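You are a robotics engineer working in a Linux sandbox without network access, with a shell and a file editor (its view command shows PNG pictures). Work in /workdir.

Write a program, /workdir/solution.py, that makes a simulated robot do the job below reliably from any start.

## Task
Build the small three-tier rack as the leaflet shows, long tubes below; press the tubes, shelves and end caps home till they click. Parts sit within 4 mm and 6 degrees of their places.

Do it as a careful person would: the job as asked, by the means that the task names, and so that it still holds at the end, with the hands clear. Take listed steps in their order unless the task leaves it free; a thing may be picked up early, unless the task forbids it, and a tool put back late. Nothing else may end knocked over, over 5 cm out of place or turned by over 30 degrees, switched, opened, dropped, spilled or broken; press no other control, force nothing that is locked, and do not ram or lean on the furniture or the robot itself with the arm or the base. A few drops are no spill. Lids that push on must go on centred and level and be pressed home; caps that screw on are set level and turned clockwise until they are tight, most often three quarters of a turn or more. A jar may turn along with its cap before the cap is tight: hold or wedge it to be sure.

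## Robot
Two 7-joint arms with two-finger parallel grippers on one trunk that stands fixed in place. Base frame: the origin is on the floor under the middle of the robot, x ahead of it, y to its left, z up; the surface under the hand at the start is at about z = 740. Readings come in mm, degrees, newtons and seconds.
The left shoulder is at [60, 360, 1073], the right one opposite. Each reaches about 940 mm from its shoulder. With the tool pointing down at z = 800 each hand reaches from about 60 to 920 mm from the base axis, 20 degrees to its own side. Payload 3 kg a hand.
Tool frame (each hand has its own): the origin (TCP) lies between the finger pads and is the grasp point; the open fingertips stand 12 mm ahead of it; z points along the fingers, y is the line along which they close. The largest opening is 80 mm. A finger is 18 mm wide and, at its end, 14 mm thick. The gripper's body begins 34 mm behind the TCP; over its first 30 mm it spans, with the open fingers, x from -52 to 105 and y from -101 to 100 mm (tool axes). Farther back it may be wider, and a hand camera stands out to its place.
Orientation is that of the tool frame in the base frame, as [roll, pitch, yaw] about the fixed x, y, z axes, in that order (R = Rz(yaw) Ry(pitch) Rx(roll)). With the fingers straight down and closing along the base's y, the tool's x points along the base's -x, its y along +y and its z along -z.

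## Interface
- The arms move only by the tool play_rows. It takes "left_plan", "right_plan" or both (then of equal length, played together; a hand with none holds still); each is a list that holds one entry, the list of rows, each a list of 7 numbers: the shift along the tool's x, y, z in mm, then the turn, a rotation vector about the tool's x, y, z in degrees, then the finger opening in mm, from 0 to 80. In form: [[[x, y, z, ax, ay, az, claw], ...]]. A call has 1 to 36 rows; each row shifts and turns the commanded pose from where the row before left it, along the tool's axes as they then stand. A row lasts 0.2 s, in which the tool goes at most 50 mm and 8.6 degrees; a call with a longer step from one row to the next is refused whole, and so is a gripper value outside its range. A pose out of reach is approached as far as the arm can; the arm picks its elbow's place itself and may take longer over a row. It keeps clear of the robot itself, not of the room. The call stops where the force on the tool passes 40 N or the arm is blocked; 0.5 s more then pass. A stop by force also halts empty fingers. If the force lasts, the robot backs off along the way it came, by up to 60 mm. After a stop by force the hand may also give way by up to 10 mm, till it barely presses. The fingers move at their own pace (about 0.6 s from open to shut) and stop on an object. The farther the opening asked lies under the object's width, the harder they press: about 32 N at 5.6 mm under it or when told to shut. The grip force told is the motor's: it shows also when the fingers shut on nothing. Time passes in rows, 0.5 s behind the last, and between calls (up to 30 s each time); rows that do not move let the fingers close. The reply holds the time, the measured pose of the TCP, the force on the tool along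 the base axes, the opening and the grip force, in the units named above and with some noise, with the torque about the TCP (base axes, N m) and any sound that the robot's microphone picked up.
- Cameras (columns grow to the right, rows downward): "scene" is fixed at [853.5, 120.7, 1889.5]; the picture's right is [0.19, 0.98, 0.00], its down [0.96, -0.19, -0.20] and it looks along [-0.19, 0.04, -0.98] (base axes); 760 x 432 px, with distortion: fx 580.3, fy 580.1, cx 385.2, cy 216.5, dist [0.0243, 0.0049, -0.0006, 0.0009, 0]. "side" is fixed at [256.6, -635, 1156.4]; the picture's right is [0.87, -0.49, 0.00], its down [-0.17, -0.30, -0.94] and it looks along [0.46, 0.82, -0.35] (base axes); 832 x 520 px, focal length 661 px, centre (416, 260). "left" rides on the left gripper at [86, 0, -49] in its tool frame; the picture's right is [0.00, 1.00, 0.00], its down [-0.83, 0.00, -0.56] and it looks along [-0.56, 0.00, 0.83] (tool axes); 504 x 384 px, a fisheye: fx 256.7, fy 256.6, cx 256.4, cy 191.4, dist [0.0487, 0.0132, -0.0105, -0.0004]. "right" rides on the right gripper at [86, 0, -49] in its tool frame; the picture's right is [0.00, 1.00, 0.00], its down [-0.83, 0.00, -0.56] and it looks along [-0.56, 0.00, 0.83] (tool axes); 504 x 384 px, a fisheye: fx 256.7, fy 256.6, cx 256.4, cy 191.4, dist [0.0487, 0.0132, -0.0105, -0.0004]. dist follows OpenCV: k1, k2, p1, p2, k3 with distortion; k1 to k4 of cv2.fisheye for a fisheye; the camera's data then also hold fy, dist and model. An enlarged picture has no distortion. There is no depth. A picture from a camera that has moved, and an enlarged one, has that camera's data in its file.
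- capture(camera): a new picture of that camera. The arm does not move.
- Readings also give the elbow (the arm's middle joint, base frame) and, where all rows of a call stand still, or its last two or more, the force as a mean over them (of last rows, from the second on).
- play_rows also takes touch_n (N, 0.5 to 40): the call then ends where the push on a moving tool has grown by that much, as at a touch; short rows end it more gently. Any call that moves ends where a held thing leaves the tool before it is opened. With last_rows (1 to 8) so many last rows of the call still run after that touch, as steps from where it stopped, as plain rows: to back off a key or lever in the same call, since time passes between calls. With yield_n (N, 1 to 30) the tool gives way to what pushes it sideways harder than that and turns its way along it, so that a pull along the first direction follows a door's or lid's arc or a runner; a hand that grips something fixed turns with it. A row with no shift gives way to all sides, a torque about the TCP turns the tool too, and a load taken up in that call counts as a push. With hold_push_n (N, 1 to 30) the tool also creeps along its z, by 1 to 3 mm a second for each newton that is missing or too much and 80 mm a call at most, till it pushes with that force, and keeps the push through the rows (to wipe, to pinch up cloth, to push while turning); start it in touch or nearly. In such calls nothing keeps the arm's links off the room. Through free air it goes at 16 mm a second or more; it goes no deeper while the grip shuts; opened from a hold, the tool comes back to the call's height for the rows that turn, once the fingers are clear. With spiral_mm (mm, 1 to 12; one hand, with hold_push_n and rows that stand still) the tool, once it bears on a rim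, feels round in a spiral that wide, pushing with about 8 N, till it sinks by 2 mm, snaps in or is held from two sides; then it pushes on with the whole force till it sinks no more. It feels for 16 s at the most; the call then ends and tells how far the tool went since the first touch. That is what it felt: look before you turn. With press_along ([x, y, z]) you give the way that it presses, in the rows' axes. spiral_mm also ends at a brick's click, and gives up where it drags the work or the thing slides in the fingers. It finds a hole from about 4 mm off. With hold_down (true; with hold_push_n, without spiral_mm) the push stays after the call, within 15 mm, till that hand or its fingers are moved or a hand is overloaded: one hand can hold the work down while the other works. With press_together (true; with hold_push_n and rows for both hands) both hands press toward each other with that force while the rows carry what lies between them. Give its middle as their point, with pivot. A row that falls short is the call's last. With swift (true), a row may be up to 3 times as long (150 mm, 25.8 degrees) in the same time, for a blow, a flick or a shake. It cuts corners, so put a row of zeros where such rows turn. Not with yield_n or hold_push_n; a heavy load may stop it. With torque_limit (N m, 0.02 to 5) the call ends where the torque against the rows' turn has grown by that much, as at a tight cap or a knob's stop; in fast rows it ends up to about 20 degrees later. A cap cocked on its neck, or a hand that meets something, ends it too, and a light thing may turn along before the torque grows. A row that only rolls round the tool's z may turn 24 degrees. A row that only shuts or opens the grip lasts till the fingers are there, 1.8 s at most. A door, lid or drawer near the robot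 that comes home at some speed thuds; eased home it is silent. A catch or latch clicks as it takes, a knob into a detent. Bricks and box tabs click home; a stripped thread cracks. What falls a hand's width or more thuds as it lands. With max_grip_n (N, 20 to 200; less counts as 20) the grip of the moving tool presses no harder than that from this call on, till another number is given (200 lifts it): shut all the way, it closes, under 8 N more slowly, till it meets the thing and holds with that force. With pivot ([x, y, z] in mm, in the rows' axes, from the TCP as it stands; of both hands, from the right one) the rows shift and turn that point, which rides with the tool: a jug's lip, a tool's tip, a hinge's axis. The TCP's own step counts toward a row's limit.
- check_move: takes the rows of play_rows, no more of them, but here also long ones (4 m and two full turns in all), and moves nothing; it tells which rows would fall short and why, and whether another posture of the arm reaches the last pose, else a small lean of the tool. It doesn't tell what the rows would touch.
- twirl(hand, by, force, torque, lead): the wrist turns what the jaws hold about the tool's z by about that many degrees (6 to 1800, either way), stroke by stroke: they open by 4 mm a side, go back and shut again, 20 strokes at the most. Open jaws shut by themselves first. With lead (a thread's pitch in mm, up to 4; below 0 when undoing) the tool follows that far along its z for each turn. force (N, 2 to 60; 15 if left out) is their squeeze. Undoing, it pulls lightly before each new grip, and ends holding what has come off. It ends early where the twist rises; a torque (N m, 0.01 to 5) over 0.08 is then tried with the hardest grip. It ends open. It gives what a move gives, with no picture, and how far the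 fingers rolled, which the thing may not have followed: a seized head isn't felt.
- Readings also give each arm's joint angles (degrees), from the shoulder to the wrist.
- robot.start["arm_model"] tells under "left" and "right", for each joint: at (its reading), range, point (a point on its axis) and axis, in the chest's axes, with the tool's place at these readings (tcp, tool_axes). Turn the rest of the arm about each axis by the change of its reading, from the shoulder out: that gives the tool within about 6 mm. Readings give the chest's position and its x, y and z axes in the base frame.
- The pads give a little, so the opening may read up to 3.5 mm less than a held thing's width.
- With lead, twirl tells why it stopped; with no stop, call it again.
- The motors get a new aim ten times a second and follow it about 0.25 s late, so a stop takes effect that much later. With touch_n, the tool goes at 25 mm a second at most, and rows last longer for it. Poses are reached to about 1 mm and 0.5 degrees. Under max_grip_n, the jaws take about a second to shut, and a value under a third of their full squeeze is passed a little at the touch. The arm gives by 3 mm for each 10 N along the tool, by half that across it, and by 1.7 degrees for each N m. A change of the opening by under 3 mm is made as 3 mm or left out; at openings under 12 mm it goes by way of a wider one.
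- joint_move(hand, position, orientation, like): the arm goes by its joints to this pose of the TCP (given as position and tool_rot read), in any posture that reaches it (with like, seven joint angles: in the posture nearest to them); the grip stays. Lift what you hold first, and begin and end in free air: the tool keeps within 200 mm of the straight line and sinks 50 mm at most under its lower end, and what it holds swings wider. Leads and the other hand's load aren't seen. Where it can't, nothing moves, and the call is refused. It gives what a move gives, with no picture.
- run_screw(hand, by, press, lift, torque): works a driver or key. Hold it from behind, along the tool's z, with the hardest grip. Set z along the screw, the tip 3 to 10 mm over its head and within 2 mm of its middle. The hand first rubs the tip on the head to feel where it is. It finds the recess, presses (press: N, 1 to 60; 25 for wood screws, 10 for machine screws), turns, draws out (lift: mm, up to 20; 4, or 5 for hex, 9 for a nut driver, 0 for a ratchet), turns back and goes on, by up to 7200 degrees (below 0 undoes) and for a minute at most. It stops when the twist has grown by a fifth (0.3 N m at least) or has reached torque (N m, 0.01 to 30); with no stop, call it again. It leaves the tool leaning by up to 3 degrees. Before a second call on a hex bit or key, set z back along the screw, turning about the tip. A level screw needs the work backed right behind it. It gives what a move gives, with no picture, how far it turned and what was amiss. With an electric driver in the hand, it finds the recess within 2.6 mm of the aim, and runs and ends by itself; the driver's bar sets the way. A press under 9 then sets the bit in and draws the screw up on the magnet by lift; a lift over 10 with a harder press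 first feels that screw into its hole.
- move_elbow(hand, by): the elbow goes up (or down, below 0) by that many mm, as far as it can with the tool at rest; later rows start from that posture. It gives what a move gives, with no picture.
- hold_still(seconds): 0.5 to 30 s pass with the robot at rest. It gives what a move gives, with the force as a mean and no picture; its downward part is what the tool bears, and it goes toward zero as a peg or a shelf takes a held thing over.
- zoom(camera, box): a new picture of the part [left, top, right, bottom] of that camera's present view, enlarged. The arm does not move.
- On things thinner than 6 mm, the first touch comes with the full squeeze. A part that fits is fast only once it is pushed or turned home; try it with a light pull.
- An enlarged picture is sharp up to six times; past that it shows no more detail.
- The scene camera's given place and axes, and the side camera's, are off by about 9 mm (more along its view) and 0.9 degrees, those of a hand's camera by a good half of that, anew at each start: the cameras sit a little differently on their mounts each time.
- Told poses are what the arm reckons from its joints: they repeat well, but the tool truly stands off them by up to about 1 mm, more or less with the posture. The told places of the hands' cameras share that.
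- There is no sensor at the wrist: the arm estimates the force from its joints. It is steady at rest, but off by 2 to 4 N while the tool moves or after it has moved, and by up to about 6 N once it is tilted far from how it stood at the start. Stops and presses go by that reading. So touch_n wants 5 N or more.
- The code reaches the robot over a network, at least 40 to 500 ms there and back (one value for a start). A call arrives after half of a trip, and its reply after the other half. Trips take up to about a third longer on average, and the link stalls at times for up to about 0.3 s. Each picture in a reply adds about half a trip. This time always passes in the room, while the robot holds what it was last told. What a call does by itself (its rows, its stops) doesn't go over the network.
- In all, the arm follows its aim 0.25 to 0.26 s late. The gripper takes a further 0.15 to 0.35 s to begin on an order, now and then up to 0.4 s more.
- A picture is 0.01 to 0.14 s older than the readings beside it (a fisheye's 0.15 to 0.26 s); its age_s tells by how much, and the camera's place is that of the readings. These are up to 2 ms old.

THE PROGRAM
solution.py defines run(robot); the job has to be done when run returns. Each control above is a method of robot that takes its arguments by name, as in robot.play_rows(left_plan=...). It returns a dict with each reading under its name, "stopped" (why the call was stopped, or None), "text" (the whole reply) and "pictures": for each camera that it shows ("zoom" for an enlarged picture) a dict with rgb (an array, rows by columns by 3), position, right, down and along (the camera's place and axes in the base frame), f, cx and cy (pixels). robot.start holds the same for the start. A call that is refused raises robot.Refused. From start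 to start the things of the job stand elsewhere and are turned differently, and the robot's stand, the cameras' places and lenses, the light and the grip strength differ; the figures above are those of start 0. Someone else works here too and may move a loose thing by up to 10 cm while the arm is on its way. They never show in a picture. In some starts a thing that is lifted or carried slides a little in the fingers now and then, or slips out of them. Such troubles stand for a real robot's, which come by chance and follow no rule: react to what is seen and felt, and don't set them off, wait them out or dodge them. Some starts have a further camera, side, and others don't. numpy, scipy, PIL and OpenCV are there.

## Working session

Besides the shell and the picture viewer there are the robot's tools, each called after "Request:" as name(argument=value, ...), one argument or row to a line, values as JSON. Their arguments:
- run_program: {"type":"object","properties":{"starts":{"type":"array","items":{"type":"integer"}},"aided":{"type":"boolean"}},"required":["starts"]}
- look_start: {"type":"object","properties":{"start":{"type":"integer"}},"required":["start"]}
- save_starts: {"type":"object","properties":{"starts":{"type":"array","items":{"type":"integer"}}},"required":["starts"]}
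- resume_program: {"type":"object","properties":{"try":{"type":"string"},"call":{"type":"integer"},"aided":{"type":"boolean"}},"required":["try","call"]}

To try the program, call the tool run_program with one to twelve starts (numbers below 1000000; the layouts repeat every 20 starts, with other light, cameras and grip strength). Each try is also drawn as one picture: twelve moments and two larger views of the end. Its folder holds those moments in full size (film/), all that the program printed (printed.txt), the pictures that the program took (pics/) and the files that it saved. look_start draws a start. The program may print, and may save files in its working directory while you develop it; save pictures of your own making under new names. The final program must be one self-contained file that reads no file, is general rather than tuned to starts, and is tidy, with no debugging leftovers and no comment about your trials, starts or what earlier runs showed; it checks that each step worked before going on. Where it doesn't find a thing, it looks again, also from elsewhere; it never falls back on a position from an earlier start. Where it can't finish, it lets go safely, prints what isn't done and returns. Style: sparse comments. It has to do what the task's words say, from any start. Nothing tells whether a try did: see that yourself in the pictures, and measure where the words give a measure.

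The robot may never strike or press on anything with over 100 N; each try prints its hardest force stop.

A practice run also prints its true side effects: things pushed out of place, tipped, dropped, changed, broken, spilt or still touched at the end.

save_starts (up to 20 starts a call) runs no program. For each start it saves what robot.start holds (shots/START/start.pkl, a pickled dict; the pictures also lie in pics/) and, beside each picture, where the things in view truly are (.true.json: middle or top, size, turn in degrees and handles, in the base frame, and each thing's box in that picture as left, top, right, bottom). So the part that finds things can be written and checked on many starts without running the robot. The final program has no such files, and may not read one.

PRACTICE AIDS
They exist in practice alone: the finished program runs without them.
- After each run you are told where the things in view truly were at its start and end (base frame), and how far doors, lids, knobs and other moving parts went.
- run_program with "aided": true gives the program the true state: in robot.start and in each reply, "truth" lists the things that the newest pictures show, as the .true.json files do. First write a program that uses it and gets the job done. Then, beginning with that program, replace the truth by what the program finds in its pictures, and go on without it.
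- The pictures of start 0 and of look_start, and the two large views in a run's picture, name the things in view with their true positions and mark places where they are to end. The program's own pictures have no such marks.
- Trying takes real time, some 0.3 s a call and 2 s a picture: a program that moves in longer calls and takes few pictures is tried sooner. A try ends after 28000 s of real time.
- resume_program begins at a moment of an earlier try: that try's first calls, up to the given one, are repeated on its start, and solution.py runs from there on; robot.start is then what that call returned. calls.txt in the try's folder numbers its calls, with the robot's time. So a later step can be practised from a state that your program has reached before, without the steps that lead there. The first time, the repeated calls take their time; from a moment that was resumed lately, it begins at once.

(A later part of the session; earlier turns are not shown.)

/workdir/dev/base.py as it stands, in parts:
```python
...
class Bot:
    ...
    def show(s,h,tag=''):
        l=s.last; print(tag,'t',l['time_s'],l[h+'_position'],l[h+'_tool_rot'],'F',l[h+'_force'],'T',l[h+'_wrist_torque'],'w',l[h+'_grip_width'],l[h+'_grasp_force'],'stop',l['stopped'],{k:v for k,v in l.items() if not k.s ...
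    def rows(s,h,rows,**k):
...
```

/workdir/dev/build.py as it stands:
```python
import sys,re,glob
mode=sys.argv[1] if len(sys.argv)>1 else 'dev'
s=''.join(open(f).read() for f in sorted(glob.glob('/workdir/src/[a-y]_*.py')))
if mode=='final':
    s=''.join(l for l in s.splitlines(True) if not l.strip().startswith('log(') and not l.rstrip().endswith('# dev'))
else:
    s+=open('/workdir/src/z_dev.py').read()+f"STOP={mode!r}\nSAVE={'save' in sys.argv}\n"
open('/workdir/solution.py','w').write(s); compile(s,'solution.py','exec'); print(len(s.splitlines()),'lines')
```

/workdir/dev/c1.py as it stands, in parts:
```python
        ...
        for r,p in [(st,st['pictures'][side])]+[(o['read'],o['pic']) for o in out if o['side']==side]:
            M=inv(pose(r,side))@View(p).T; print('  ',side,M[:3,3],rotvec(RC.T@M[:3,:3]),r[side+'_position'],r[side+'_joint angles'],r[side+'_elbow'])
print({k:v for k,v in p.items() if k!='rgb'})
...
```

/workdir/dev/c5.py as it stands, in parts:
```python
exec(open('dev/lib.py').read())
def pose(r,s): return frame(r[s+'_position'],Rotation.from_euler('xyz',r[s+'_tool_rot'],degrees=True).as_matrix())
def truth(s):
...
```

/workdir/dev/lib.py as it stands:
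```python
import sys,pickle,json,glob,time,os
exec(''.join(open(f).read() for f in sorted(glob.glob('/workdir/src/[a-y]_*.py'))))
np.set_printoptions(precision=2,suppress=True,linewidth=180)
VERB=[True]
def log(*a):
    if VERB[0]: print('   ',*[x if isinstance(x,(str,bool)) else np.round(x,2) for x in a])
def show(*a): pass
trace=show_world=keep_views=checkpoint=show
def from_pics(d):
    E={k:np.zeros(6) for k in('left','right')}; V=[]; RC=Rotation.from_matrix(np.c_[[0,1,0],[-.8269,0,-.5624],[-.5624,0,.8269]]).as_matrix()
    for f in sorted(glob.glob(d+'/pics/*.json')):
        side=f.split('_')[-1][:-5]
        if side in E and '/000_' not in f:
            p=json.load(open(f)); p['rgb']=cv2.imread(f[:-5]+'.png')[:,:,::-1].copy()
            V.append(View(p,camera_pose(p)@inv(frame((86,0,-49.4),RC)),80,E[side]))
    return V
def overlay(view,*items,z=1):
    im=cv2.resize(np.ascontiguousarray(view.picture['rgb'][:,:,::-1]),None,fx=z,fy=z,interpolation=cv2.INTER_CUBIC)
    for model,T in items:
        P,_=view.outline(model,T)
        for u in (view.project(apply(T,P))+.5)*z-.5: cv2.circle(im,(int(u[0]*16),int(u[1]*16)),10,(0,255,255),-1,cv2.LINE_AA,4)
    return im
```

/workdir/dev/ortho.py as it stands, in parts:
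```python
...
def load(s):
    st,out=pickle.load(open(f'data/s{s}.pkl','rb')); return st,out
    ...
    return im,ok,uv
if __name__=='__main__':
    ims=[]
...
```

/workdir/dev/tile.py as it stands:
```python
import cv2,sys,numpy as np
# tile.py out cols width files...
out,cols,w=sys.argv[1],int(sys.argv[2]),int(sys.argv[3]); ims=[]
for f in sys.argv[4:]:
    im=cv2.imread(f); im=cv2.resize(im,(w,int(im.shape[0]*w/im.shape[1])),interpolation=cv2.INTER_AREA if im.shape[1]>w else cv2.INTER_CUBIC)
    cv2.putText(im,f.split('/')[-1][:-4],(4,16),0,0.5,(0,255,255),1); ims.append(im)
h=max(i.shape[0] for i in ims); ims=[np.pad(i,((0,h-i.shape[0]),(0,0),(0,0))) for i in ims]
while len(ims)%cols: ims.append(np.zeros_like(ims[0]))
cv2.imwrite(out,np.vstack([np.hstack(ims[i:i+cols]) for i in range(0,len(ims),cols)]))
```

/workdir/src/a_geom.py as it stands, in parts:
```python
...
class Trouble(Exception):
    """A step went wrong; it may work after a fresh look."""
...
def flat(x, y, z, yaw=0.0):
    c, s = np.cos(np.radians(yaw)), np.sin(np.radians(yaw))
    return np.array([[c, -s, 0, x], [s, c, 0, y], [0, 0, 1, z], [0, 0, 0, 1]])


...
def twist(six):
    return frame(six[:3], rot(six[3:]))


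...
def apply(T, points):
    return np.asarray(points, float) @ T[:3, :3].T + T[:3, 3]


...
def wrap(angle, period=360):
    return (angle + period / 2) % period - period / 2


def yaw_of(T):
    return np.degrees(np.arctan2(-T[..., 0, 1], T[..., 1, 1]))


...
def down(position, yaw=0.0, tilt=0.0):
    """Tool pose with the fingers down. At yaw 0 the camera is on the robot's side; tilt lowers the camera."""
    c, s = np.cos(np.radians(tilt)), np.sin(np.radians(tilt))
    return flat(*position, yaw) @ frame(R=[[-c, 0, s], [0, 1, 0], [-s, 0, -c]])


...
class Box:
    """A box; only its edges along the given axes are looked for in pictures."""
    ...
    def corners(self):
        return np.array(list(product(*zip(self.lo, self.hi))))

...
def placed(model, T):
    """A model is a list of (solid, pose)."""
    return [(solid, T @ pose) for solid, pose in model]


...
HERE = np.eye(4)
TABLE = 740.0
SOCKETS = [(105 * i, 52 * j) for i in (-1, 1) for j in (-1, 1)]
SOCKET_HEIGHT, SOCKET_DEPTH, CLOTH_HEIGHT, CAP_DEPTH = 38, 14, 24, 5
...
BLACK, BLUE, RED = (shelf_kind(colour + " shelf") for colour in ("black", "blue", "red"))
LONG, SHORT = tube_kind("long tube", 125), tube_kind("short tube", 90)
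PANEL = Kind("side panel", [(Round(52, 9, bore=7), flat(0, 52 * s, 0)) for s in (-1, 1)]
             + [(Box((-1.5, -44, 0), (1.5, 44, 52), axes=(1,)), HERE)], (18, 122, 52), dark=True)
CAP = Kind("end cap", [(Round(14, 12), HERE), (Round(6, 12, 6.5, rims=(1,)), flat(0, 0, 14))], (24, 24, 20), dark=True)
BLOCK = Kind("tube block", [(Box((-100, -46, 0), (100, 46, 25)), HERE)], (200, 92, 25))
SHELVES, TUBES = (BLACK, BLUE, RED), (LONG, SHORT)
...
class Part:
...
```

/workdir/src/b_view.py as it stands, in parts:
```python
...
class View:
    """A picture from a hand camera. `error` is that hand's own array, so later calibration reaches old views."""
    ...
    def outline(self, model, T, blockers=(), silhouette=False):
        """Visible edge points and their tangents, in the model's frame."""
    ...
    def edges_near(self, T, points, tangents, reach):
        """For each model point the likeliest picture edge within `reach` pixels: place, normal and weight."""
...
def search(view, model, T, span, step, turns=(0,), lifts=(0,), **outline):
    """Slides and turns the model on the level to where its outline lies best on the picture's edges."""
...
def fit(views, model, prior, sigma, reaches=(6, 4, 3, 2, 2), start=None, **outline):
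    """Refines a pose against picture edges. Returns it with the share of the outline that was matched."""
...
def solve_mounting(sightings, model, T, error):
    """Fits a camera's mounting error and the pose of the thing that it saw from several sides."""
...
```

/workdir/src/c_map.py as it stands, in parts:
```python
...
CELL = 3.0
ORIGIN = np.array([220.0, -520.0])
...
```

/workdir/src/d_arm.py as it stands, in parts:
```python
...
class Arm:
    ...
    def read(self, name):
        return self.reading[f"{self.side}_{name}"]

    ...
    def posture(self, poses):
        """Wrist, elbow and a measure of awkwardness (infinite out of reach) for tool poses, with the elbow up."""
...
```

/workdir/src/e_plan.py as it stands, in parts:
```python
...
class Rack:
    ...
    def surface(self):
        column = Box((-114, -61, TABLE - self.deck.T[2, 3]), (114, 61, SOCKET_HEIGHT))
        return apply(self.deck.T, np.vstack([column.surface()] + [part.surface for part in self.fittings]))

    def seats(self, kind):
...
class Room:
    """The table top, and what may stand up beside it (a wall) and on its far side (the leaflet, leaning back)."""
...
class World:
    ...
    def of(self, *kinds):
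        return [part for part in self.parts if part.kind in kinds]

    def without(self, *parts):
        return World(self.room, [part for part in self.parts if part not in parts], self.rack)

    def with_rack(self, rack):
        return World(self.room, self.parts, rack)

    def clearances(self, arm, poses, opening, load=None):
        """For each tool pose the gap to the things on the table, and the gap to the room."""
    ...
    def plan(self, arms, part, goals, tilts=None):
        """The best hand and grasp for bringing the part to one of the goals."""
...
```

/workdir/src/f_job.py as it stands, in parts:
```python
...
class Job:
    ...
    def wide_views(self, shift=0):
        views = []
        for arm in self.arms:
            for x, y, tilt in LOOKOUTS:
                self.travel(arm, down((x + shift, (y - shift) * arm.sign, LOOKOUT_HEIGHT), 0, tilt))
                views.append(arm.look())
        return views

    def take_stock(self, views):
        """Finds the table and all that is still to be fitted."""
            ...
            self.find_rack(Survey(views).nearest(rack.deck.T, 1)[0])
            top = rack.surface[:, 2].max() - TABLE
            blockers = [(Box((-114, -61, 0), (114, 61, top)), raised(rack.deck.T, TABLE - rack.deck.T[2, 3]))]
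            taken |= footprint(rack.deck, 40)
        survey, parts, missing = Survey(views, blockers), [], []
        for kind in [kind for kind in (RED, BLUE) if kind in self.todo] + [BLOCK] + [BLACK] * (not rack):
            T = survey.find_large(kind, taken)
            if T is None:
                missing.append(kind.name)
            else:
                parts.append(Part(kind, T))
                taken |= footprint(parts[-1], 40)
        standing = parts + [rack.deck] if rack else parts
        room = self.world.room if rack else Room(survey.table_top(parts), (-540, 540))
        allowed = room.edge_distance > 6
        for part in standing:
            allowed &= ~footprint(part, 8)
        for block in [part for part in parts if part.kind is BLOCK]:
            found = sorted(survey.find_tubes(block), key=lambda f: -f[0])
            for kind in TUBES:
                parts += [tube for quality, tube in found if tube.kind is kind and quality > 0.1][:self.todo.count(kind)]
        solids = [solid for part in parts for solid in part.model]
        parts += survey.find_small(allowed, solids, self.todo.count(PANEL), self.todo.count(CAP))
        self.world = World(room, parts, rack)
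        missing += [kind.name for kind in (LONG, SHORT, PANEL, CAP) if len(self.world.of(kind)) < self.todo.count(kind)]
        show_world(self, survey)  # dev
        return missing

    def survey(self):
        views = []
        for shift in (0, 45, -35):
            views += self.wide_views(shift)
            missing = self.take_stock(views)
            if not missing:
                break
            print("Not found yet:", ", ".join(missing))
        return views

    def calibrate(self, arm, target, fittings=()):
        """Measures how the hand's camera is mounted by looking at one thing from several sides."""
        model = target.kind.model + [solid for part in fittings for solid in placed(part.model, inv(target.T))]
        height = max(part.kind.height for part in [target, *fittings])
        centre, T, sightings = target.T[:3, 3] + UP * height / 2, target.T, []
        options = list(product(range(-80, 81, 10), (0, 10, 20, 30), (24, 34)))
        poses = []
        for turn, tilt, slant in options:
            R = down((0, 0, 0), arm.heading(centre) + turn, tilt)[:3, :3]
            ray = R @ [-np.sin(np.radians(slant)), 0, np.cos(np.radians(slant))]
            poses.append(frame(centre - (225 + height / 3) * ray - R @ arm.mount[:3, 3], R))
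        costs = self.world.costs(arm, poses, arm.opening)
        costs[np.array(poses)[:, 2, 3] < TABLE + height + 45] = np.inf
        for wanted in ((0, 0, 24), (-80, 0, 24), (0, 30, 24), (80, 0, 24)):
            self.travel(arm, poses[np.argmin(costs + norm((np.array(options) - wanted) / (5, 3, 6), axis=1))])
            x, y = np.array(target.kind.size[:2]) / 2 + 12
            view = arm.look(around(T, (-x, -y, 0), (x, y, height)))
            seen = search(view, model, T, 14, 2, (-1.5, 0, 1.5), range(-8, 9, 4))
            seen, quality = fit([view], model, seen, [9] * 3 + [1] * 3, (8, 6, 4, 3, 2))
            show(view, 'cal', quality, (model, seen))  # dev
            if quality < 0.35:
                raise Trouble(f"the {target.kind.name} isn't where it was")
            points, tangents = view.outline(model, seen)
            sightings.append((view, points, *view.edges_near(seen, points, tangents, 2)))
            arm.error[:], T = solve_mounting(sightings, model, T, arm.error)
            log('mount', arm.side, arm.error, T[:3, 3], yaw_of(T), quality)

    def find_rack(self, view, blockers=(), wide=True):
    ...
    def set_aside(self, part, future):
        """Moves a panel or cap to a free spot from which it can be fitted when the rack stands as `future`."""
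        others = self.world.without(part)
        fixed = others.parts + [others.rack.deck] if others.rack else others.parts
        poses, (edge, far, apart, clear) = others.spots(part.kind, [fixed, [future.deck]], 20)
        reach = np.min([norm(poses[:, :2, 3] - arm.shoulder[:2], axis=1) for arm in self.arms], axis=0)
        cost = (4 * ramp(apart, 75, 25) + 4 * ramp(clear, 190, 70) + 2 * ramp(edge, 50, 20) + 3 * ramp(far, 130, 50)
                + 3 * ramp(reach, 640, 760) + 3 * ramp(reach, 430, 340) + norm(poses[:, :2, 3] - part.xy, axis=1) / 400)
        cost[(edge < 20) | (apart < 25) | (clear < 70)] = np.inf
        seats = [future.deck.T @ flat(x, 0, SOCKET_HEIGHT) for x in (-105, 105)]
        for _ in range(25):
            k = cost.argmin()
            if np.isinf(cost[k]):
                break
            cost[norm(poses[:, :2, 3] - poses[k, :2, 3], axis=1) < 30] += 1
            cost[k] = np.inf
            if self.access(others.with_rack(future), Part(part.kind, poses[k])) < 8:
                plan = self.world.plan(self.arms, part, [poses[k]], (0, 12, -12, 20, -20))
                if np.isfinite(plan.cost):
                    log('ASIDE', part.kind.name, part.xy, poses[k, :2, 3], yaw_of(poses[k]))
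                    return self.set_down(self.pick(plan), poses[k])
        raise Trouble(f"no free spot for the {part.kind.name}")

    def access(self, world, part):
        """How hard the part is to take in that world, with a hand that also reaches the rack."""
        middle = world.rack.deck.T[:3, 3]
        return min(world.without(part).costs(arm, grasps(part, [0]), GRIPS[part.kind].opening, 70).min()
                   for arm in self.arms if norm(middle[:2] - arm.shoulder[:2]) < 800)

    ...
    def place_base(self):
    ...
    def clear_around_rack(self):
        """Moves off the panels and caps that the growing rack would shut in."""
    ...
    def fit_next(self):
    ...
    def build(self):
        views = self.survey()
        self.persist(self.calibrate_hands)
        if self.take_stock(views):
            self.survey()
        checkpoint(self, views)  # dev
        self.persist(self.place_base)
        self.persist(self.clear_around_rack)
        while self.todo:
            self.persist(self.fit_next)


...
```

```bash
cd /workdir; grep -E "mount|large|TROUBLE" runs/026_start50/log.txt | cut -c1-200; python3 dev/tile.py v/t.png 4 480 $(ls runs/026_start50/o*cal.jpg | head -4); grep -h large runs/02[56]*/log.txt | awk '{print $3,$5,$6,$7,$8}' | sort | awk '{printf "%s | ", $0} NR%6==0{print ""}' | cut -c1-220 | head -40
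```

```text
[38|29] large red shelf 0.95 [0.54 0.28 0.23]
[38|33] large blue shelf 0.92 [0.53 0.26 0.13]
[38|36] large tube block 0.6 [0.87 0.54 0.45]
[38|38] large black shelf 1.17 [0.44 0.09 0.1 ]
[92|85] large red shelf 0.94 [0.54 0.27 0.23]
[92|87] large blue shelf 0.92 [0.57 0.18 0.13]
[92|90] large tube block 0.64 [0.91 0.6  0.33]
[92|94] large black shelf 1.17 [0.52 0.14 0.09]
[151|147] large red shelf 0.95 [0.65 0.31 0.2 ]
[151|151] large blue shelf 0.92 [0.57 0.18 0.13]
[151|154] large tube block 0.62 [0.91 0.6  0.33]
[151|156] large black shelf 1.17 [0.52 0.14 0.09]
[173|172] mount left [-0.38 -0.05  5.37 -0.09  0.44  0.  ] [705.53 200.44 740.21] 101.21 0.78
[180|176] mount left [ 1.66 -1.79  5.22 -0.05  0.36  0.02] [703.42 198.99 740.36] 101.22 0.8
[187|180] mount left [ 3.64 -1.27  1.4   0.12 -0.1   0.15] [703.04 199.18 744.63] 101.12 0.44
[196|185] mount left [ 2.56 -0.81  1.59  0.03  0.13  0.42] [703.42 199.13 744.3 ] 100.86 0.78
[206|190] mount right [ 0.66 -0.22 -4.51 -0.42  0.01 -0.  ] [ 744.57 -116.11  739.8 ] 76.47 0.82
[212|193] mount right [ 0.15  4.24 -4.33 -0.37 -0.06 -0.03] [ 743.91 -111.77  739.65] 76.5 0.77
[218|197] mount right [-0.17  3.23 -5.9  -0.39  0.02 -0.55] [ 743.9  -111.75  740.97] 77.04 0.81
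[226|201] mount right [-0.31  2.69 -6.08 -0.45  0.09 -0.59] [ 743.7  -111.9   741.07] 77.06 0.82
[226|203] large red shelf 0.94 [0.63 0.31 0.17]
[226|204] large blue shelf 0.93 [0.53 0.18 0.17]
[226|205] large tube block 0.68 [0.92 0.6  0.43]
[226|207] large black shelf 1.2 [0.57 0.08 0.09]
black 1.12 [0.68 0.15 0.16] | black 1.13 [0.69 0.11 0.18] | black 1.15 [0.61 0.32 0.16] | black 1.15 [0.72 0.14 0.13] | black 1.16 [0.53 0.29 0.13] | black 1.16 [0.57 0.31 0.31] | 
black 1.16 [0.57 0.31 0.35] | black 1.17 [0.44 0.09 0.1 | black 1.17 [0.52 0.14 0.09] | black 1.17 [0.52 0.14 0.09] | black 1.17 [0.61 0.32 0.11] | black 1.17 [0.67 0.27 0.15] | 
black 1.17 [0.72 0.34 0.16] | black 1.17 [0.75 0.2 0.21] | black 1.18 [0.43 0.34 0.12] | black 1.18 [0.5 0.39 0.33] | black 1.19 [0.51 0.28 0.09] | black 1.19 [0.58 0.33 0.41] | 
black 1.19 [0.62 0.11 0.11] | black 1.19 [0.69 0.27 0.12] | black 1.19 [0.73 0.14 0.19] | black 1.2 [0.51 0.14 0.1 | black 1.2 [0.51 0.31 0.11] | black 1.2 [0.57 0.08 0.09] | 
black 1.2 [0.57 0.1 0.12] | black 1.2 [0.57 0.39 0.32] | black 1.2 [0.58 0.11 0.12] | black 1.2 [0.73 0.22 0.13] | black 1.21 [0.52 0.15 0.13] | black 1.21 [0.54 0.09 0.13] | 
black 1.21 [0.55 0.26 0.12] | black 1.21 [0.58 0.32 0.15] | black 1.21 [0.62 0.32 0.16] | black 1.21 [0.63 0.32 0.2 | black 1.21 [0.65 0.09 0.13] | black 1.21 [0.83 0.32 0.33] | 
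black 1.22 [0.52 0.11 0.26] | black 1.22 [0.56 0.11 0.18] | black 1.22 [0.62 0.26 0.09] | black 1.22 [0.71 0.32 0.12] | black 1.22 [0.72 0.32 0.21] | black 1.22 [0.73 0.31 0.14] | 
black 1.22 [0.76 0.1 0.17] | black 1.23 [0.6 0.28 0.11] | blue 0.74 [0.64 0.32]  | blue 0.75 [0.64 0.3 ] | blue 0.75 [0.65 0.25]  | blue 0.75 [0.65 0.25]  | 
blue 0.89 [0.46 0.28 0.18] | blue 0.89 [0.54 0.13]  | blue 0.91 [0.54 0.23]  | blue 0.91 [0.64 0.31 0.33] | blue 0.91 [0.68 0.29 0.4 | blue 0.92 [0.53 0.26 0.13] | 
blue 0.92 [0.57 0.18 0.13] | blue 0.92 [0.57 0.18 0.13] | blue 0.92 [0.57 0.23 0.19] | blue 0.92 [0.59 0.26 0.35] | blue 0.92 [0.6 0.31 0.28] | blue 0.92 [0.66 0.31 0.41] | 
blue 0.92 [0.66 0.36]  | blue 0.93 [0.5 0.27 0.22] | blue 0.93 [0.51 0.22 0.19] | blue 0.93 [0.53 0.18 0.17] | blue 0.93 [0.54 0.25]  | blue 0.93 [0.56 0.31 0.21] | 
blue 0.93 [0.57 0.35 0.2 | blue 0.93 [0.58 0.26]  | blue 0.93 [0.62 0.28 0.27] | blue 0.93 [0.68 0.26 0.35] | blue 0.93 [0.85 0.3 ] | blue 0.94 [0.55 0.26 0.28] | 
blue 0.94 [0.59 0.29]  | blue 0.94 [0.68 0.32 0.15] | blue 0.94 [0.69 0.36 0.28] | blue 0.94 [0.74 0.39 0.32] | blue 0.94 [0.83 0.29]  | blue 0.95 [0.45 0.22]  | 
blue 0.95 [0.45 0.22]  | blue 0.95 [0.47 0.19 0.22] | blue 0.95 [0.56 0.31 0.17] | blue 0.95 [0.57 0.27 0.28] | blue 0.95 [0.59 0.33 0.22] | blue 0.95 [0.61 0.29 0.24] | 
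blue 0.95 [0.61 0.31 0.27] | blue 0.96 [0.51 0.25 0.17] | blue 0.96 [0.52 0.25 0.21] | blue 0.96 [0.55 0.2 0.19] | red 0.82 [0.59 0.24]  | red 0.84 [0.6 0.3]  | 
red 0.89 [0.8 0.29]  | red 0.89 [0.81 0.25]  | red 0.9 [0.63 0.31 0.25] | red 0.9 [0.64 0.24 0.24] | red 0.9 [0.66 0.2 ] | red 0.93 [0.56 0.21 0.26] | 
red 0.93 [0.74 0.22]  | red 0.94 [0.52 0.28 0.18] | red 0.94 [0.54 0.27 0.23] | red 0.94 [0.63 0.31 0.17] | red 0.94 [0.64 0.27]  | red 0.94 [0.64 0.27]  | 
red 0.94 [0.67 0.21]  | red 0.94 [0.8 0.27]  | red 0.95 [0.52 0.25]  | red 0.95 [0.54 0.28 0.23] | red 0.95 [0.62 0.3 0.25] | red 0.95 [0.65 0.31 0.2 | 
red 0.95 [0.66 0.23]  | red 0.95 [0.69 0.21 0.23] | red 0.95 [0.77 0.24 0.22] | red 0.95 [0.78 0.18]  | red 0.96 [0.61 0.31 0.26] | red 0.96 [0.62 0.16 0.27] | 
red 0.96 [0.65 0.2 0.23] | red 0.96 [0.66 0.22]  | red 0.96 [0.66 0.32 0.26] | red 0.96 [0.67 0.28]  | red 0.96 [0.69 0.32 0.27] | red 0.96 [0.81 0.25]  | 
red 0.96 [0.81 0.31]  | red 0.96 [0.83 0.19 0.26] | red 0.96 [0.83 0.31]  | red 0.97 [0.53 0.27 0.28] | red 0.97 [0.56 0.29 0.27] | red 0.97 [0.59 0.19 0.15] | 
red 0.97 [0.65 0.23 0.15] | red 0.97 [0.66 0.32]  | red 0.97 [0.67 0.25]  | red 0.97 [0.72 0.29 0.28] | red 0.97 [0.73 0.29 0.29] | red 0.97 [0.77 0.33 0.3 | 
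tube 0.51 [0.7]   | tube 0.58 [0.91 0.35]  | tube 0.58 [0.94 0.35]  | tube 0.59 [0.9 0.24]  | tube 0.6 [0.87 0.54 0.45] | tube 0.61 [0.67 0.52 0.5 | 
tube 0.61 [0.68 0.47 0.46] | tube 0.61 [0.73 0.47]  | tube 0.61 [0.76 0.46]  | tube 0.61 [0.9 0.52]  | tube 0.61 [0.93 0.6 0.25] | tube 0.61 [0.93]   | 
tube 0.62 [0.91 0.6 0.33] | tube 0.62 [0.94 0.39 0.35] | tube 0.63 [0.75 0.5 ] | tube 0.64 [0.67 0.5 0.51] | tube 0.64 [0.87]   | tube 0.64 [0.88 0.53 0.52] | 
tube 0.64 [0.91 0.6 0.33] | tube 0.64 [0.93 0.59 0.52] | tube 0.65 [0.84 0.47]  | tube 0.65 [0.9 0.55 0.42] | tube 0.66 [0.91 0.61]  | tube 0.67 [0.79 0.48 0.53] | 
tube 0.67 [0.92 0.52 0.56] | tube 0.68 [0.68 0.42 0.38] | tube 0.68 [0.85 0.51 0.56] | tube 0.68 [0.91 0.52 0.56] | tube 0.68 [0.92 0.6 0.43] | tube 0.69 [0.61 0.39 0.37] | 
tube 0.69 [0.8 0.52 0.56] | tube 0.71 [0.81 0.52]  | tube 0.71 [0.94 0.58 0.57] | tube 0.72 [0.85 0.55 0.38] | tube 0.73 [0.77 0.52 0.5 | tube 0.73 [0.87 0.55 0.45] | 
tube 0.75 [0.89 0.53]  | tube 0.75 [0.92 0.61 0.47] | tube 0.77 [0.83 0.57 0.49] | tube 0.77 [0.91 0.5 0.6 | tube 0.77 [0.92 0.5 0.6 | tube 0.78 [0.95 0.58 0.51] | 
tube 0.78 [0.96 0.55 0.59] | tube 0.79 [0.78 0.45 0.46] | 
```

View /workdir/v/t.png

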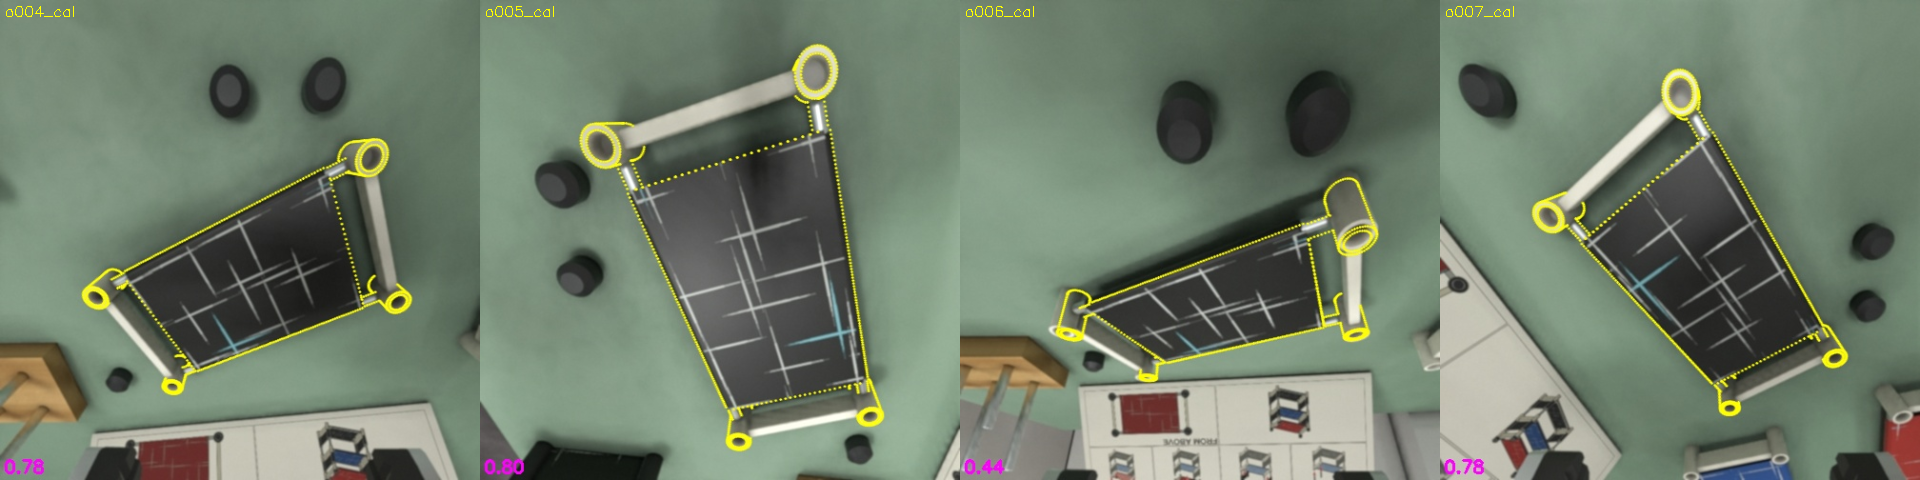

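```bash
cd /workdir; cat > /tmp/blk.py <<'E'
exec(open('/workdir/dev/lib.py').read())
V=[]
for d in sorted(glob.glob('runs/02[56]_*'))[::2]:
    for f in sorted(glob.glob(d+'/o*cal.pkl'))[4:8]:
        p,tool,err,half,Ts=pickle.load(open(f,'rb')); V.append((View(p,tool,80,err),Ts[0]))
    top,parts,_=pickle.load(open(d+'/world.pkl','rb'))
    B=[T for n,T in parts if n=='tube block'][0]
    tubes=[s for n,T in parts if 'tube' in n and n!='tube block' for s in placed((LONG if 'long' in n else SHORT).model,inv(B)@T)]
    V[-4:]=[(v,T,tubes if abs(wrap(yaw_of(T)-yaw_of(B)))<90 else placed(tubes,flat(0,0,0,180))) for v,T in V[-4:]]
def score(a,b,h):
    return np.mean([fit([v],[(Box((-a,-b,0),(a,b,h)),HERE)]+t,T,[9]*3+[1]*3,(4,3,2,2))[1] for v,T,t in V[::2]])
x=[100,46,25]
for rep in range(2):
  for k in range(3):
    r={}
    for dv in (-2,-1,0,1,2):
        y=list(x); y[k]+=dv; r[y[k]]=round(score(*y),3)
    x[k]=max(r,key=r.get); print(k,r)
E
python3 /tmp/blk.py
```

```text
0 {98: np.float64(0.741), 99: np.float64(0.744), 100: np.float64(0.788), 101: np.float64(0.773), 102: np.float64(0.748)}
1 {44: np.float64(0.723), 45: np.float64(0.756), 46: np.float64(0.788), 47: np.float64(0.726), 48: np.float64(0.693)}
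2 {23: np.float64(0.712), 24: np.float64(0.723), 25: np.float64(0.788), 26: np.float64(0.797), 27: np.float64(0.791)}
0 {98: np.float64(0.749), 99: np.float64(0.755), 100: np.float64(0.797), 101: np.float64(0.765), 102: np.float64(0.75)}
1 {44: np.float64(0.706), 45: np.float64(0.76), 46: np.float64(0.797), 47: np.float64(0.757), 48: np.float64(0.691)}
2 {24: np.float64(0.723), 25: np.float64(0.788), 26: np.float64(0.797), 27: np.float64(0.791), 28: np.float64(0.749)}
```

```bash
cd /workdir; python3 - <<'E'
def sub(f,a,b):
    s=open(f).read(); assert s.count(a)==1,(f,a,s.count(a)); open(f,'w').write(s.replace(a,b))
sub('src/a_geom.py','(100, 46, 25)), HERE)], (200, 92, 25))','(100, 46, 26)), HERE)], (200, 92, 26))')
sub('src/f_job.py','''            seen = search(view, model, T, 14, 2, (-1.5, 0, 1.5), range(-8, 9, 4))
            seen, quality = fit([view], model, seen, [9] * 3 + [1] * 3, (8, 6, 4, 3, 2))
            show(view, 'cal', quality, (model, seen))  # dev
            if quality < 0.35:
                raise Trouble(f"the {target.kind.name} isn't where it was")
            points, tangents = view.outline(model, seen)
            sightings.append((view, points, *view.edges_near(seen, points, tangents, 2)))
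            arm.error[:], T = solve_mounting(sightings, model, T, arm.error)
            log('mount', arm.side, arm.error, T[:3, 3], yaw_of(T), quality)
''','''            guesses = [T] + [search(view, model, T, 14, 2, (-1.5, 0, 1.5), (lift,)) for lift in (-6, 0, 6)]
            seen, quality = max((fit([view], model, guess, [9] * 3 + [1] * 3, (8, 6, 4, 3, 2)) for guess in guesses),
                                key=lambda found: found[1])
            show(view, 'cal', quality, (model, seen))  # dev
            if quality > 0.5:
                points, tangents = view.outline(model, seen)
                sightings.append((view, points, *view.edges_near(seen, points, tangents, 2)))
                arm.error[:], T = solve_mounting(sightings, model, T, arm.error)
            log('mount', arm.side, arm.error, T[:3, 3], yaw_of(T), quality)
        if len(sightings) < 3:
            raise Trouble(f"the {target.kind.name} isn't where it was")
''')
sub('src/f_job.py','''    def survey(self):
        views = []
        for shift in (0, 45, -35):
            views += self.wide_views(shift)
            missing = self.take_stock(views)
            if not missing:
                break
            print("Not found yet:", ", ".join(missing))
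        return views
''','''    def survey(self, wanted=None):
        views = []
        for shift in (0, 45, -35):
            views += self.wide_views(shift)
            missing = [kind.name for kind in self.take_stock(views) if not wanted or kind in wanted]
            if not missing:
                break
            print("Not found yet:", ", ".join(missing))
        return views
''')
sub('src/f_job.py','missing.append(kind.name)','missing.append(kind)')
sub('src/f_job.py','missing += [kind.name for kind in (LONG','missing += [kind for kind in (LONG')
sub('src/f_job.py','views = self.survey()\n','views = self.survey(wanted=(BLACK, BLOCK))\n')
E
cat > dev/mock.py <<'E'
exec(open('/workdir/dev/lib.py').read())
import traceback
KINDS={k.name:k for k in (BLACK,BLUE,RED,LONG,SHORT,PANEL,CAP,BLOCK)}
S0=pickle.load(open('/workdir/shots/0/start.pkl','rb'))
class Mock:
    class Refused(Exception): pass
    def __init__(s):
        s.start=dict(S0); s.P={'left':down((470,90,1100)),'right':down((470,-90,1100))}; s.P['left']=down((390,390,1130)); s.w={'left':80,'right':80}; s.rows=0; s.start.update(s.read()); s.paths=[]
    def read(s):
        r={'stopped':None,'heard':'snap','time_s':0}
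        for k,T in s.P.items():
            r.update({k+'_position':T[:3,3].copy(),k+'_tool_rot':Rotation.from_matrix(T[:3,:3]).as_euler('xyz',degrees=True),k+'_grip_width':s.w[k],k+'_joint angles':[0]*7,k+'_force':np.zeros(3),k+'_wrist_torque':np.zeros(3)})
        return r
    def play_rows(s,left_plan=None,right_plan=None,**o):
        k='left' if left_plan else 'right'; rows=(left_plan or right_plan)[0]; assert len(rows)<=36
        path=[]
        for r in rows:
            assert norm(r[:3])<=50 and norm(r[3:6])<=8.6,r
            s.P[k]=s.P[k]@twist(r[:6]); s.w[k]=r[6]; s.rows+=1; path.append(s.P[k])
        s.hook(k,np.array(path))
        return s.read()
class Dummy:
    def __init__(s,T): s.tool=T
Arm.look=lambda s,points=None: Dummy(s.pose)
Arm.holds=lambda s,k: True
def locate(views,model,T,*a,**k): return T,.9
def fit(views,model,T,*a,**k): return T,.9
def load_world(d):
    top,parts,T=pickle.load(open(d+'/world.pkl','rb'))
    return World(Room(top,(-540,540)),[Part(KINDS[n],P) for n,P in parts])
def draw(w,extra=()):
    im=np.dstack([w.room.top*70]*3).astype(np.uint8); col={BLACK:(255,255,255),BLUE:(255,128,0),RED:(0,0,255),PANEL:(0,255,0),CAP:(0,255,255)}
    for p,c,th in [(p,col.get(p.kind,(0,128,255)),1) for p in w.parts]+list(extra):
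        q=(apply(p.T,p.kind.box.corners()[[0,2,6,4]])[:,:2]-ORIGIN)/CELL; cv2.polylines(im,[np.int32(q[:,::-1].round())],True,c,th)
    return np.ascontiguousarray(im[::-1,::-1][40:,20:-20])
def trial(d,verb=False):
    VERB[0]=False; L=[]
    def lg(*a):
        L.append(a)
        if verb and a[0] not in('seen','held','rack','align','short','press','pressed','level','DONE'): print('   ',*[x if isinstance(x,(str,bool)) else np.round(x,1) for x in a])
    globals()['log']=lg
    r=Mock(); job=Job(r); job.world=load_world(d); w0=World(job.world.room,[Part(p.kind,p.T.copy()) for p in job.world.parts]); bad=[0]; wall=[99]
    def hook(k,path):
        a=job.arms[k=='right']; bad[0]+=int(np.isinf(a.posture(path)[2]).sum()); wall[0]=min(wall[0],job.world.without(*job.world.parts).with_rack(None).clearances(a,path,a.opening,a.load)[1].min())
    r.hook=hook; t=time.time(); msg='ok'; extra=[]
    try:
        job.place_base(); t1=time.time()-t; job.clear_around_rack()
        extra=[(Part(BLACK,job.world.rack.deck.T),(255,0,255),2)]+[(Part(p.kind,p.T),(255,0,255),1) for p in job.world.of(PANEL,CAP) if not any(norm(p.xy-q.xy)<1 for q in w0.parts)]
        while job.todo: job.fit_next()
    except Trouble as e: msg='FAIL '+str(e)+f' ({len(job.todo)} left)'
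    picks=[a for a in L if a[0]=='PICK']
    print(d[-7:],msg,f'{time.time()-t:.0f}s rows',r.rows,'asides',sum(a[0]=='ASIDE' for a in L),'unreach',bad[0],'wall',round(wall[0]),' '.join(f'{a[1][0] if a[1][:2] not in("bl","si") else a[1][:3]}{a[2][0].upper()}{a[4]:.0f}'+(f'/{a[6]:.0f}' if a[6]>1 else '') for a in picks),flush=True)
    im=draw(w0,extra); cv2.putText(im,d[-2:],(5,20),0,.6,(255,255,255),1); return im
if __name__=='__main__':
    ds=[d for d in sorted(glob.glob('/workdir/runs/02[56]_*')) if len(sys.argv)<2 or d[-2:] in sys.argv[1:]]
    if len(ds)>2:
        from multiprocessing import Pool
        ims=Pool(2).map(trial,ds,1)
    else: ims=[trial(d,True) for d in ds]
    while len(ims)%4: ims.append(ims[0]*0)
    cv2.imwrite('/workdir/v/mock.png',np.vstack([np.hstack(ims[i:i+4]) for i in range(0,len(ims),4)]))
E
OMP_NUM_THREADS=1 OPENBLAS_NUM_THREADS=1 timeout 500 python3 dev/mock.py 40 2>&1 | tail -50
```

```text
    site [550.  15.] 90.0 6.2 10.1
    site [550.  60.] 90.0 7.0 9.2
    site [550. -30.] 90.0 7.0 9.9
    ASIDE end cap [544.2 213.7] [500. 440.] 0.0
    PICK end cap left [544.2 213.7] 0.0 -20.0 0.0
    ASIDE end cap [522.6 119.7] [660. 420.] 0.0
    PICK end cap left [522.6 119.7] 0.8 -20.0 0.0
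    PICK black shelf left [720.2 151.3] 2.5 -91.8 0.0
start40 FAIL no free spot for the side panel (18 left) 17s rows 166 asides 2 unreach 0 wall 48 eL0 eL1 blaL2
```

View /workdir/v/mock.png

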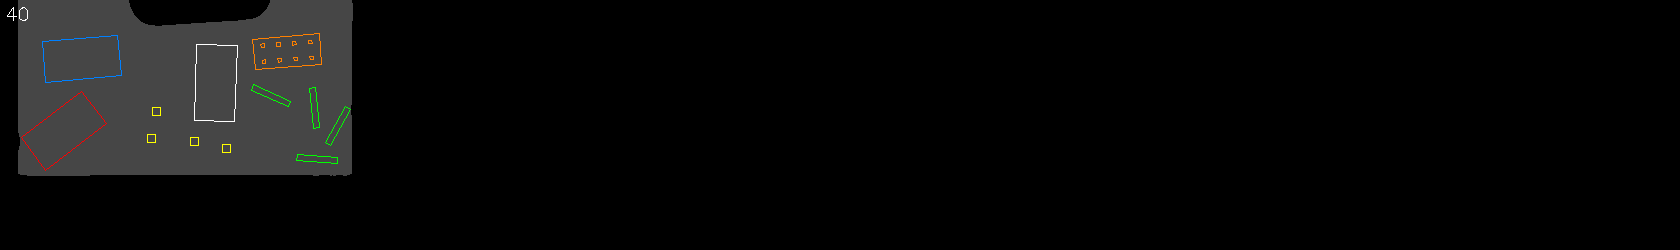

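```bash
cd /workdir; python3 - <<'E'
s=open('src/f_job.py').read()
s=s.replace('''            if self.access(others.with_rack(future), Part(part.kind, poses[k])) < 8:
''','''            log('try', part.xy, poses[k, :2, 3], yaw_of(poses[k]), self.access(others.with_rack(future), Part(part.kind, poses[k])), self.world.plan(self.arms, part, [poses[k]], (0, 12, -12, 20, -20)).cost)
            if self.access(others.with_rack(future), Part(part.kind, poses[k])) < 8:
''')
open('/tmp/f_job.bak','w').write(open('src/f_job.py').read()); open('src/f_job.py','w').write(s)
E
OMP_NUM_THREADS=1 OPENBLAS_NUM_THREADS=1 timeout 500 python3 dev/mock.py 40 2>&1 | tail -28; cp /tmp/f_job.bak src/f_job.py
```

```text
    PICK end cap left [522.6 119.7] 0.8 -20.0 0.0
    PICK black shelf left [720.2 151.3] 2.5 -91.8 0.0
    try [681.2 -14.3] [740. 300.] 15.0 0.4 inf
    try [681.2 -14.3] [740. 240.] 15.0 0.3 inf
    try [681.2 -14.3] [740. 200.] 15.0 inf inf
    try [681.2 -14.3] [780. 300.] 15.0 1.0 inf
    try [681.2 -14.3] [560. 460.] 45.0 0.9 inf
    try [681.2 -14.3] [780. 260.] 15.0 0.8 inf
    try [681.2 -14.3] [700. 200.] 0.0 inf inf
    try [681.2 -14.3] [740. 300.] 0.0 0.6 inf
    try [681.2 -14.3] [580. 420.] 30.0 0.4 inf
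    try [681.2 -14.3] [780. 200.] 0.0 2.9 inf
    try [681.2 -14.3] [700. 160.] 0.0 inf inf
    try [681.2 -14.3] [700. 360.] 75.0 0.0 inf
    try [681.2 -14.3] [740. 260.] 15.0 0.4 inf
    try [681.2 -14.3] [540. 400.] 120.0 0.1 inf
    try [681.2 -14.3] [760. 160.] 0.0 inf inf
    try [681.2 -14.3] [740. 340.] 30.0 0.3 inf
    try [681.2 -14.3] [740. 200.] 0.0 inf inf
    try [681.2 -14.3] [780. 300.] 0.0 0.9 inf
    try [681.2 -14.3] [780. 260.] 0.0 0.8 inf
    try [681.2 -14.3] [540. 480.] 45.0 0.3 inf
    try [681.2 -14.3] [700. 260.] 105.0 0.0 inf
    try [681.2 -14.3] [780. 220.] 0.0 0.6 inf
    try [681.2 -14.3] [720. 160.] 0.0 inf inf
    try [681.2 -14.3] [700. 200.] 15.0 inf inf
    try [681.2 -14.3] [700. 300.] 165.0 0.5 inf
start40 FAIL no free spot for the side panel (18 left) 20s rows 166 asides 2 unreach 0 wall 48 eL0 eL1 blaL2
```

```bash
cd /workdir; time OMP_NUM_THREADS=1 OPENBLAS_NUM_THREADS=1 timeout 570 python3 dev/mock.py 2>&1 | tail -28
```

```text
start40 FAIL no free spot for the side panel (18 left) 17s rows 166 asides 2 unreach 0 wall 48 eL0 eL1 blaL2
start41 FAIL no way to take a end cap (4 left) 25s rows 1469 asides 5 unreach 0 wall -9 sidL8 sidR0 sidR1 eL0 eL6 blaL0 lR2/8 lR3/15 lR4/20 lR4/25 sidR3 sidR3 bluL4 sR0 sR1 sR1/8 sR6/20 sidR2 sidL9 rL0
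start42 FAIL no free spot for the side panel (18 left) 19s rows 249 asides 3 unreach 0 wall 6 sidR1 sidL4 eL1 blaL0
start43 FAIL no way to take a end cap (4 left) 25s rows 1518 asides 5 unreach 0 wall 40 sidL0 sidL1 eL5 eR2 blaL0 sidL2 lR2/8 lR3/8 lR3/15 lR3/25 sidL3 sidR3 bluL1 sR1 sR1 sR1 sR6/25 sidL1 sidL2 rL1
start45 FAIL no free spot for the side panel (18 left) 10s rows 197 asides 2 unreach 0 wall 19 sidL1 eL3 blaR1
start44 FAIL no way to take a end cap (4 left) 34s rows 1436 asides 3 unreach 0 wall 40 sidL0 sidL4 eL1 blaL0 lL0 lL1 lR1 lL1 sidL3 sidR3 bluL1 sR0 sL0 sL1 sR1/8 sidL2 sidL6 rL1
start46 FAIL no free spot for the side panel (18 left) 27s rows 211 asides 2 unreach 0 wall 39 sidL1 sidL1 blaL2
start47 FAIL no way to take a end cap (4 left) 42s rows 1532 asides 5 unreach 0 wall -4 sidL7 eR1 blaL0 sidR7/12 eR7 eL1 lR0 lR2 lR0 lR0 sidR3 sidR6 bluL1 sR0 sL1 sR0 sR0 sidR2 sidL8 rL4/8
start48 FAIL no way to take a end cap (4 left) 29s rows 1442 asides 4 unreach 0 wall 19 eL7 eL1 eR2 blaL0 sidL9/12 lR4/15 lR5/15 lR4/15 lR3/20 sidR3 sidL3 bluL0 sR1 sR2 sR1 sR1/8 sidR5 sidR3 rL0
start49 FAIL no free spot for the side panel (18 left) 23s rows 202 asides 2 unreach 0 wall 48 sidL1 sidL1 blaL0
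start50 FAIL no way to take a end cap (4 left) 37s rows 1530 asides 6 unreach 0 wall 6 sidR0 sidL5 sidL0 eL1 blaL2 sidL3 eL16/12 lR0 lR1 lR0 lR1/8 sidR3 sidL3 bluL3/8 sR0 sR1 sR0 sR0 sidL2 sidL2 rL1
start51 FAIL no way to take a end cap (4 left) 43s rows 1616 asides 5 unreach 0 wall 6 eR2 eR7 blaL0 sidL4 sidR1 eL1 lL0 lR0 lL1 lR0 sidL3 sidR3 bluL0 sL1 sR0 sL1/8 sR0 sidR2 sidR3 rL0
start52 FAIL no way to take a end cap (4 left) 31s rows 1446 asides 4 unreach 0 wall 21 sidL8 sidR9 sidL2 blaL0 eL4 lL1 lL0 lL1 lL1/8 sidL3 sidR4 bluL0 sR0 sL0 sL0 sL1/8 sidL3 sidR5 rL0
start53 FAIL no way to take a end cap (4 left) 30s rows 1508 asides 5 unreach 0 wall 40 sidL5 sidL2 sidL4 eR0 blaR1 eL1 lR0 lR0 lR0 lR0 sidL3 sidR3 bluL3 sR0 sR0 sR0 sR0 sidL1 sidL4 rL2
start54 FAIL no way to take a end cap (4 left) 36s rows 1522 asides 5 unreach 0 wall 27 sidL4 sidR2 sidL1 blaL0 eL0 eL7/12 lR0 lL1 lR1 lR1/8 sidR3 sidL3 bluL2 sL0 sL1 sR0 sR1 sidL2 sidR6 rL1
start55 FAIL no way to take a end cap (4 left) 32s rows 1614 asides 6 unreach 0 wall -11 sidL1 sidR0 blaL0 sidL3 eR9/12 eR1 eL1 lR0 lR2 lR0 lR0 sidL3 sidL3 bluL0 sR0 sR2 sR0 sR0 sidR2 sidL4 rL1
start56 FAIL no way to take a end cap (4 left) 31s rows 1376 asides 3 unreach 0 wall 38 sidR0 sidL1 eR3 blaL0 lR0 lR2 lR0 lR0 sidR3 sidL3 bluL0 sR0 sL1 sR0 sR0 sidR2 sidR3 rL0
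start57 FAIL no way to take a end cap (4 left) 25s rows 1432 asides 4 unreach 0 wall -1 sidL1 sidR2 eL7 eL4 blaL2 lR1 lR2 lR0 lR0 sidL3 sidR4 bluL1 sL1 sL2/8 sR0 sR0 sidR1 sidR3 rL0
start58 FAIL no way to take a end cap (4 left) 26s rows 1484 asides 5 unreach 0 wall -1 sidR0 sidL1 sidL3 eL7 blaL0 eL2 lR2 lR2 lR2 lR1/8 sidR3 sidL3 bluL1 sR1 sR1 sR0 sR1/8 sidR2 sidL2 rL1
start59 FAIL no way to take a end cap (4 left) 24s rows 1564 asides 6 unreach 0 wall 22 sidL2 sidL2 eR0 blaL1 sidL0 eL2 eL5 lR1 lR2 lR2/8 lR2/20 sidL3 sidR3 bluL1 sR0 sR1 sR0 sR3/8 sidL2 sidL4 rL1
real	4m48.276s
user	9m15.991s
sys	0m4.817s
```

```bash
cd /workdir; python3 - <<'E'
def sub(f,a,b):
    s=open(f).read(); assert s.count(a)==1,(f,a,s.count(a)); open(f,'w').write(s.replace(a,b))
sub('src/e_plan.py','''        column = Box((-114, -61, TABLE - self.deck.T[2, 3]), (114, 61, SOCKET_HEIGHT))
        return apply(self.deck.T, np.vstack([column.surface()] + [part.surface for part in self.fittings]))
''','''        boxes = [Box((-114, -61, TABLE - self.deck.T[2, 3]), (114, 61, CLOTH_HEIGHT))]
        boxes += [Box((x - 7, y - 7, CLOTH_HEIGHT), (x + 7, y + 7, SOCKET_HEIGHT)) for x, y in SOCKETS]
        return apply(self.deck.T, np.vstack([box.surface() for box in boxes] + [part.surface for part in self.fittings]))
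''')
E
OMP_NUM_THREADS=1 OPENBLAS_NUM_THREADS=1 timeout 570 python3 dev/mock.py 56 2>&1 | tail -8; python3 dev/build.py dev
```

```text
    PICK side panel right [ 509.9 -328.3] 1.5 16.6 0.0
    PICK side panel right [ 814.3 -278.3] 3.4 86.7 0.0
    PICK red shelf left [461.6 428.8] 0.3 -8.5 0.0
    PICK end cap left [385.  161.2] 0.6 -30.0 0.0
    PICK end cap right [ 640. -360.] 0.8 60.0 0.0
    PICK end cap left [476.  220.1] 3.0 -60.0 0.0
    PICK end cap left [406.8 111.6] 6.3 -30.0 0.0
start56 ok 29s rows 1667 asides 3 unreach 0 wall 38 sidR0 sidL1 eR3 blaL0 lR0 lR2 lR0 lR0 sidR3 sidL3 bluL0 sR0 sL1 sR0 sR0 sidR2 sidR3 rL0 eL1 eR1 eL3 eL6
1505 lines
```

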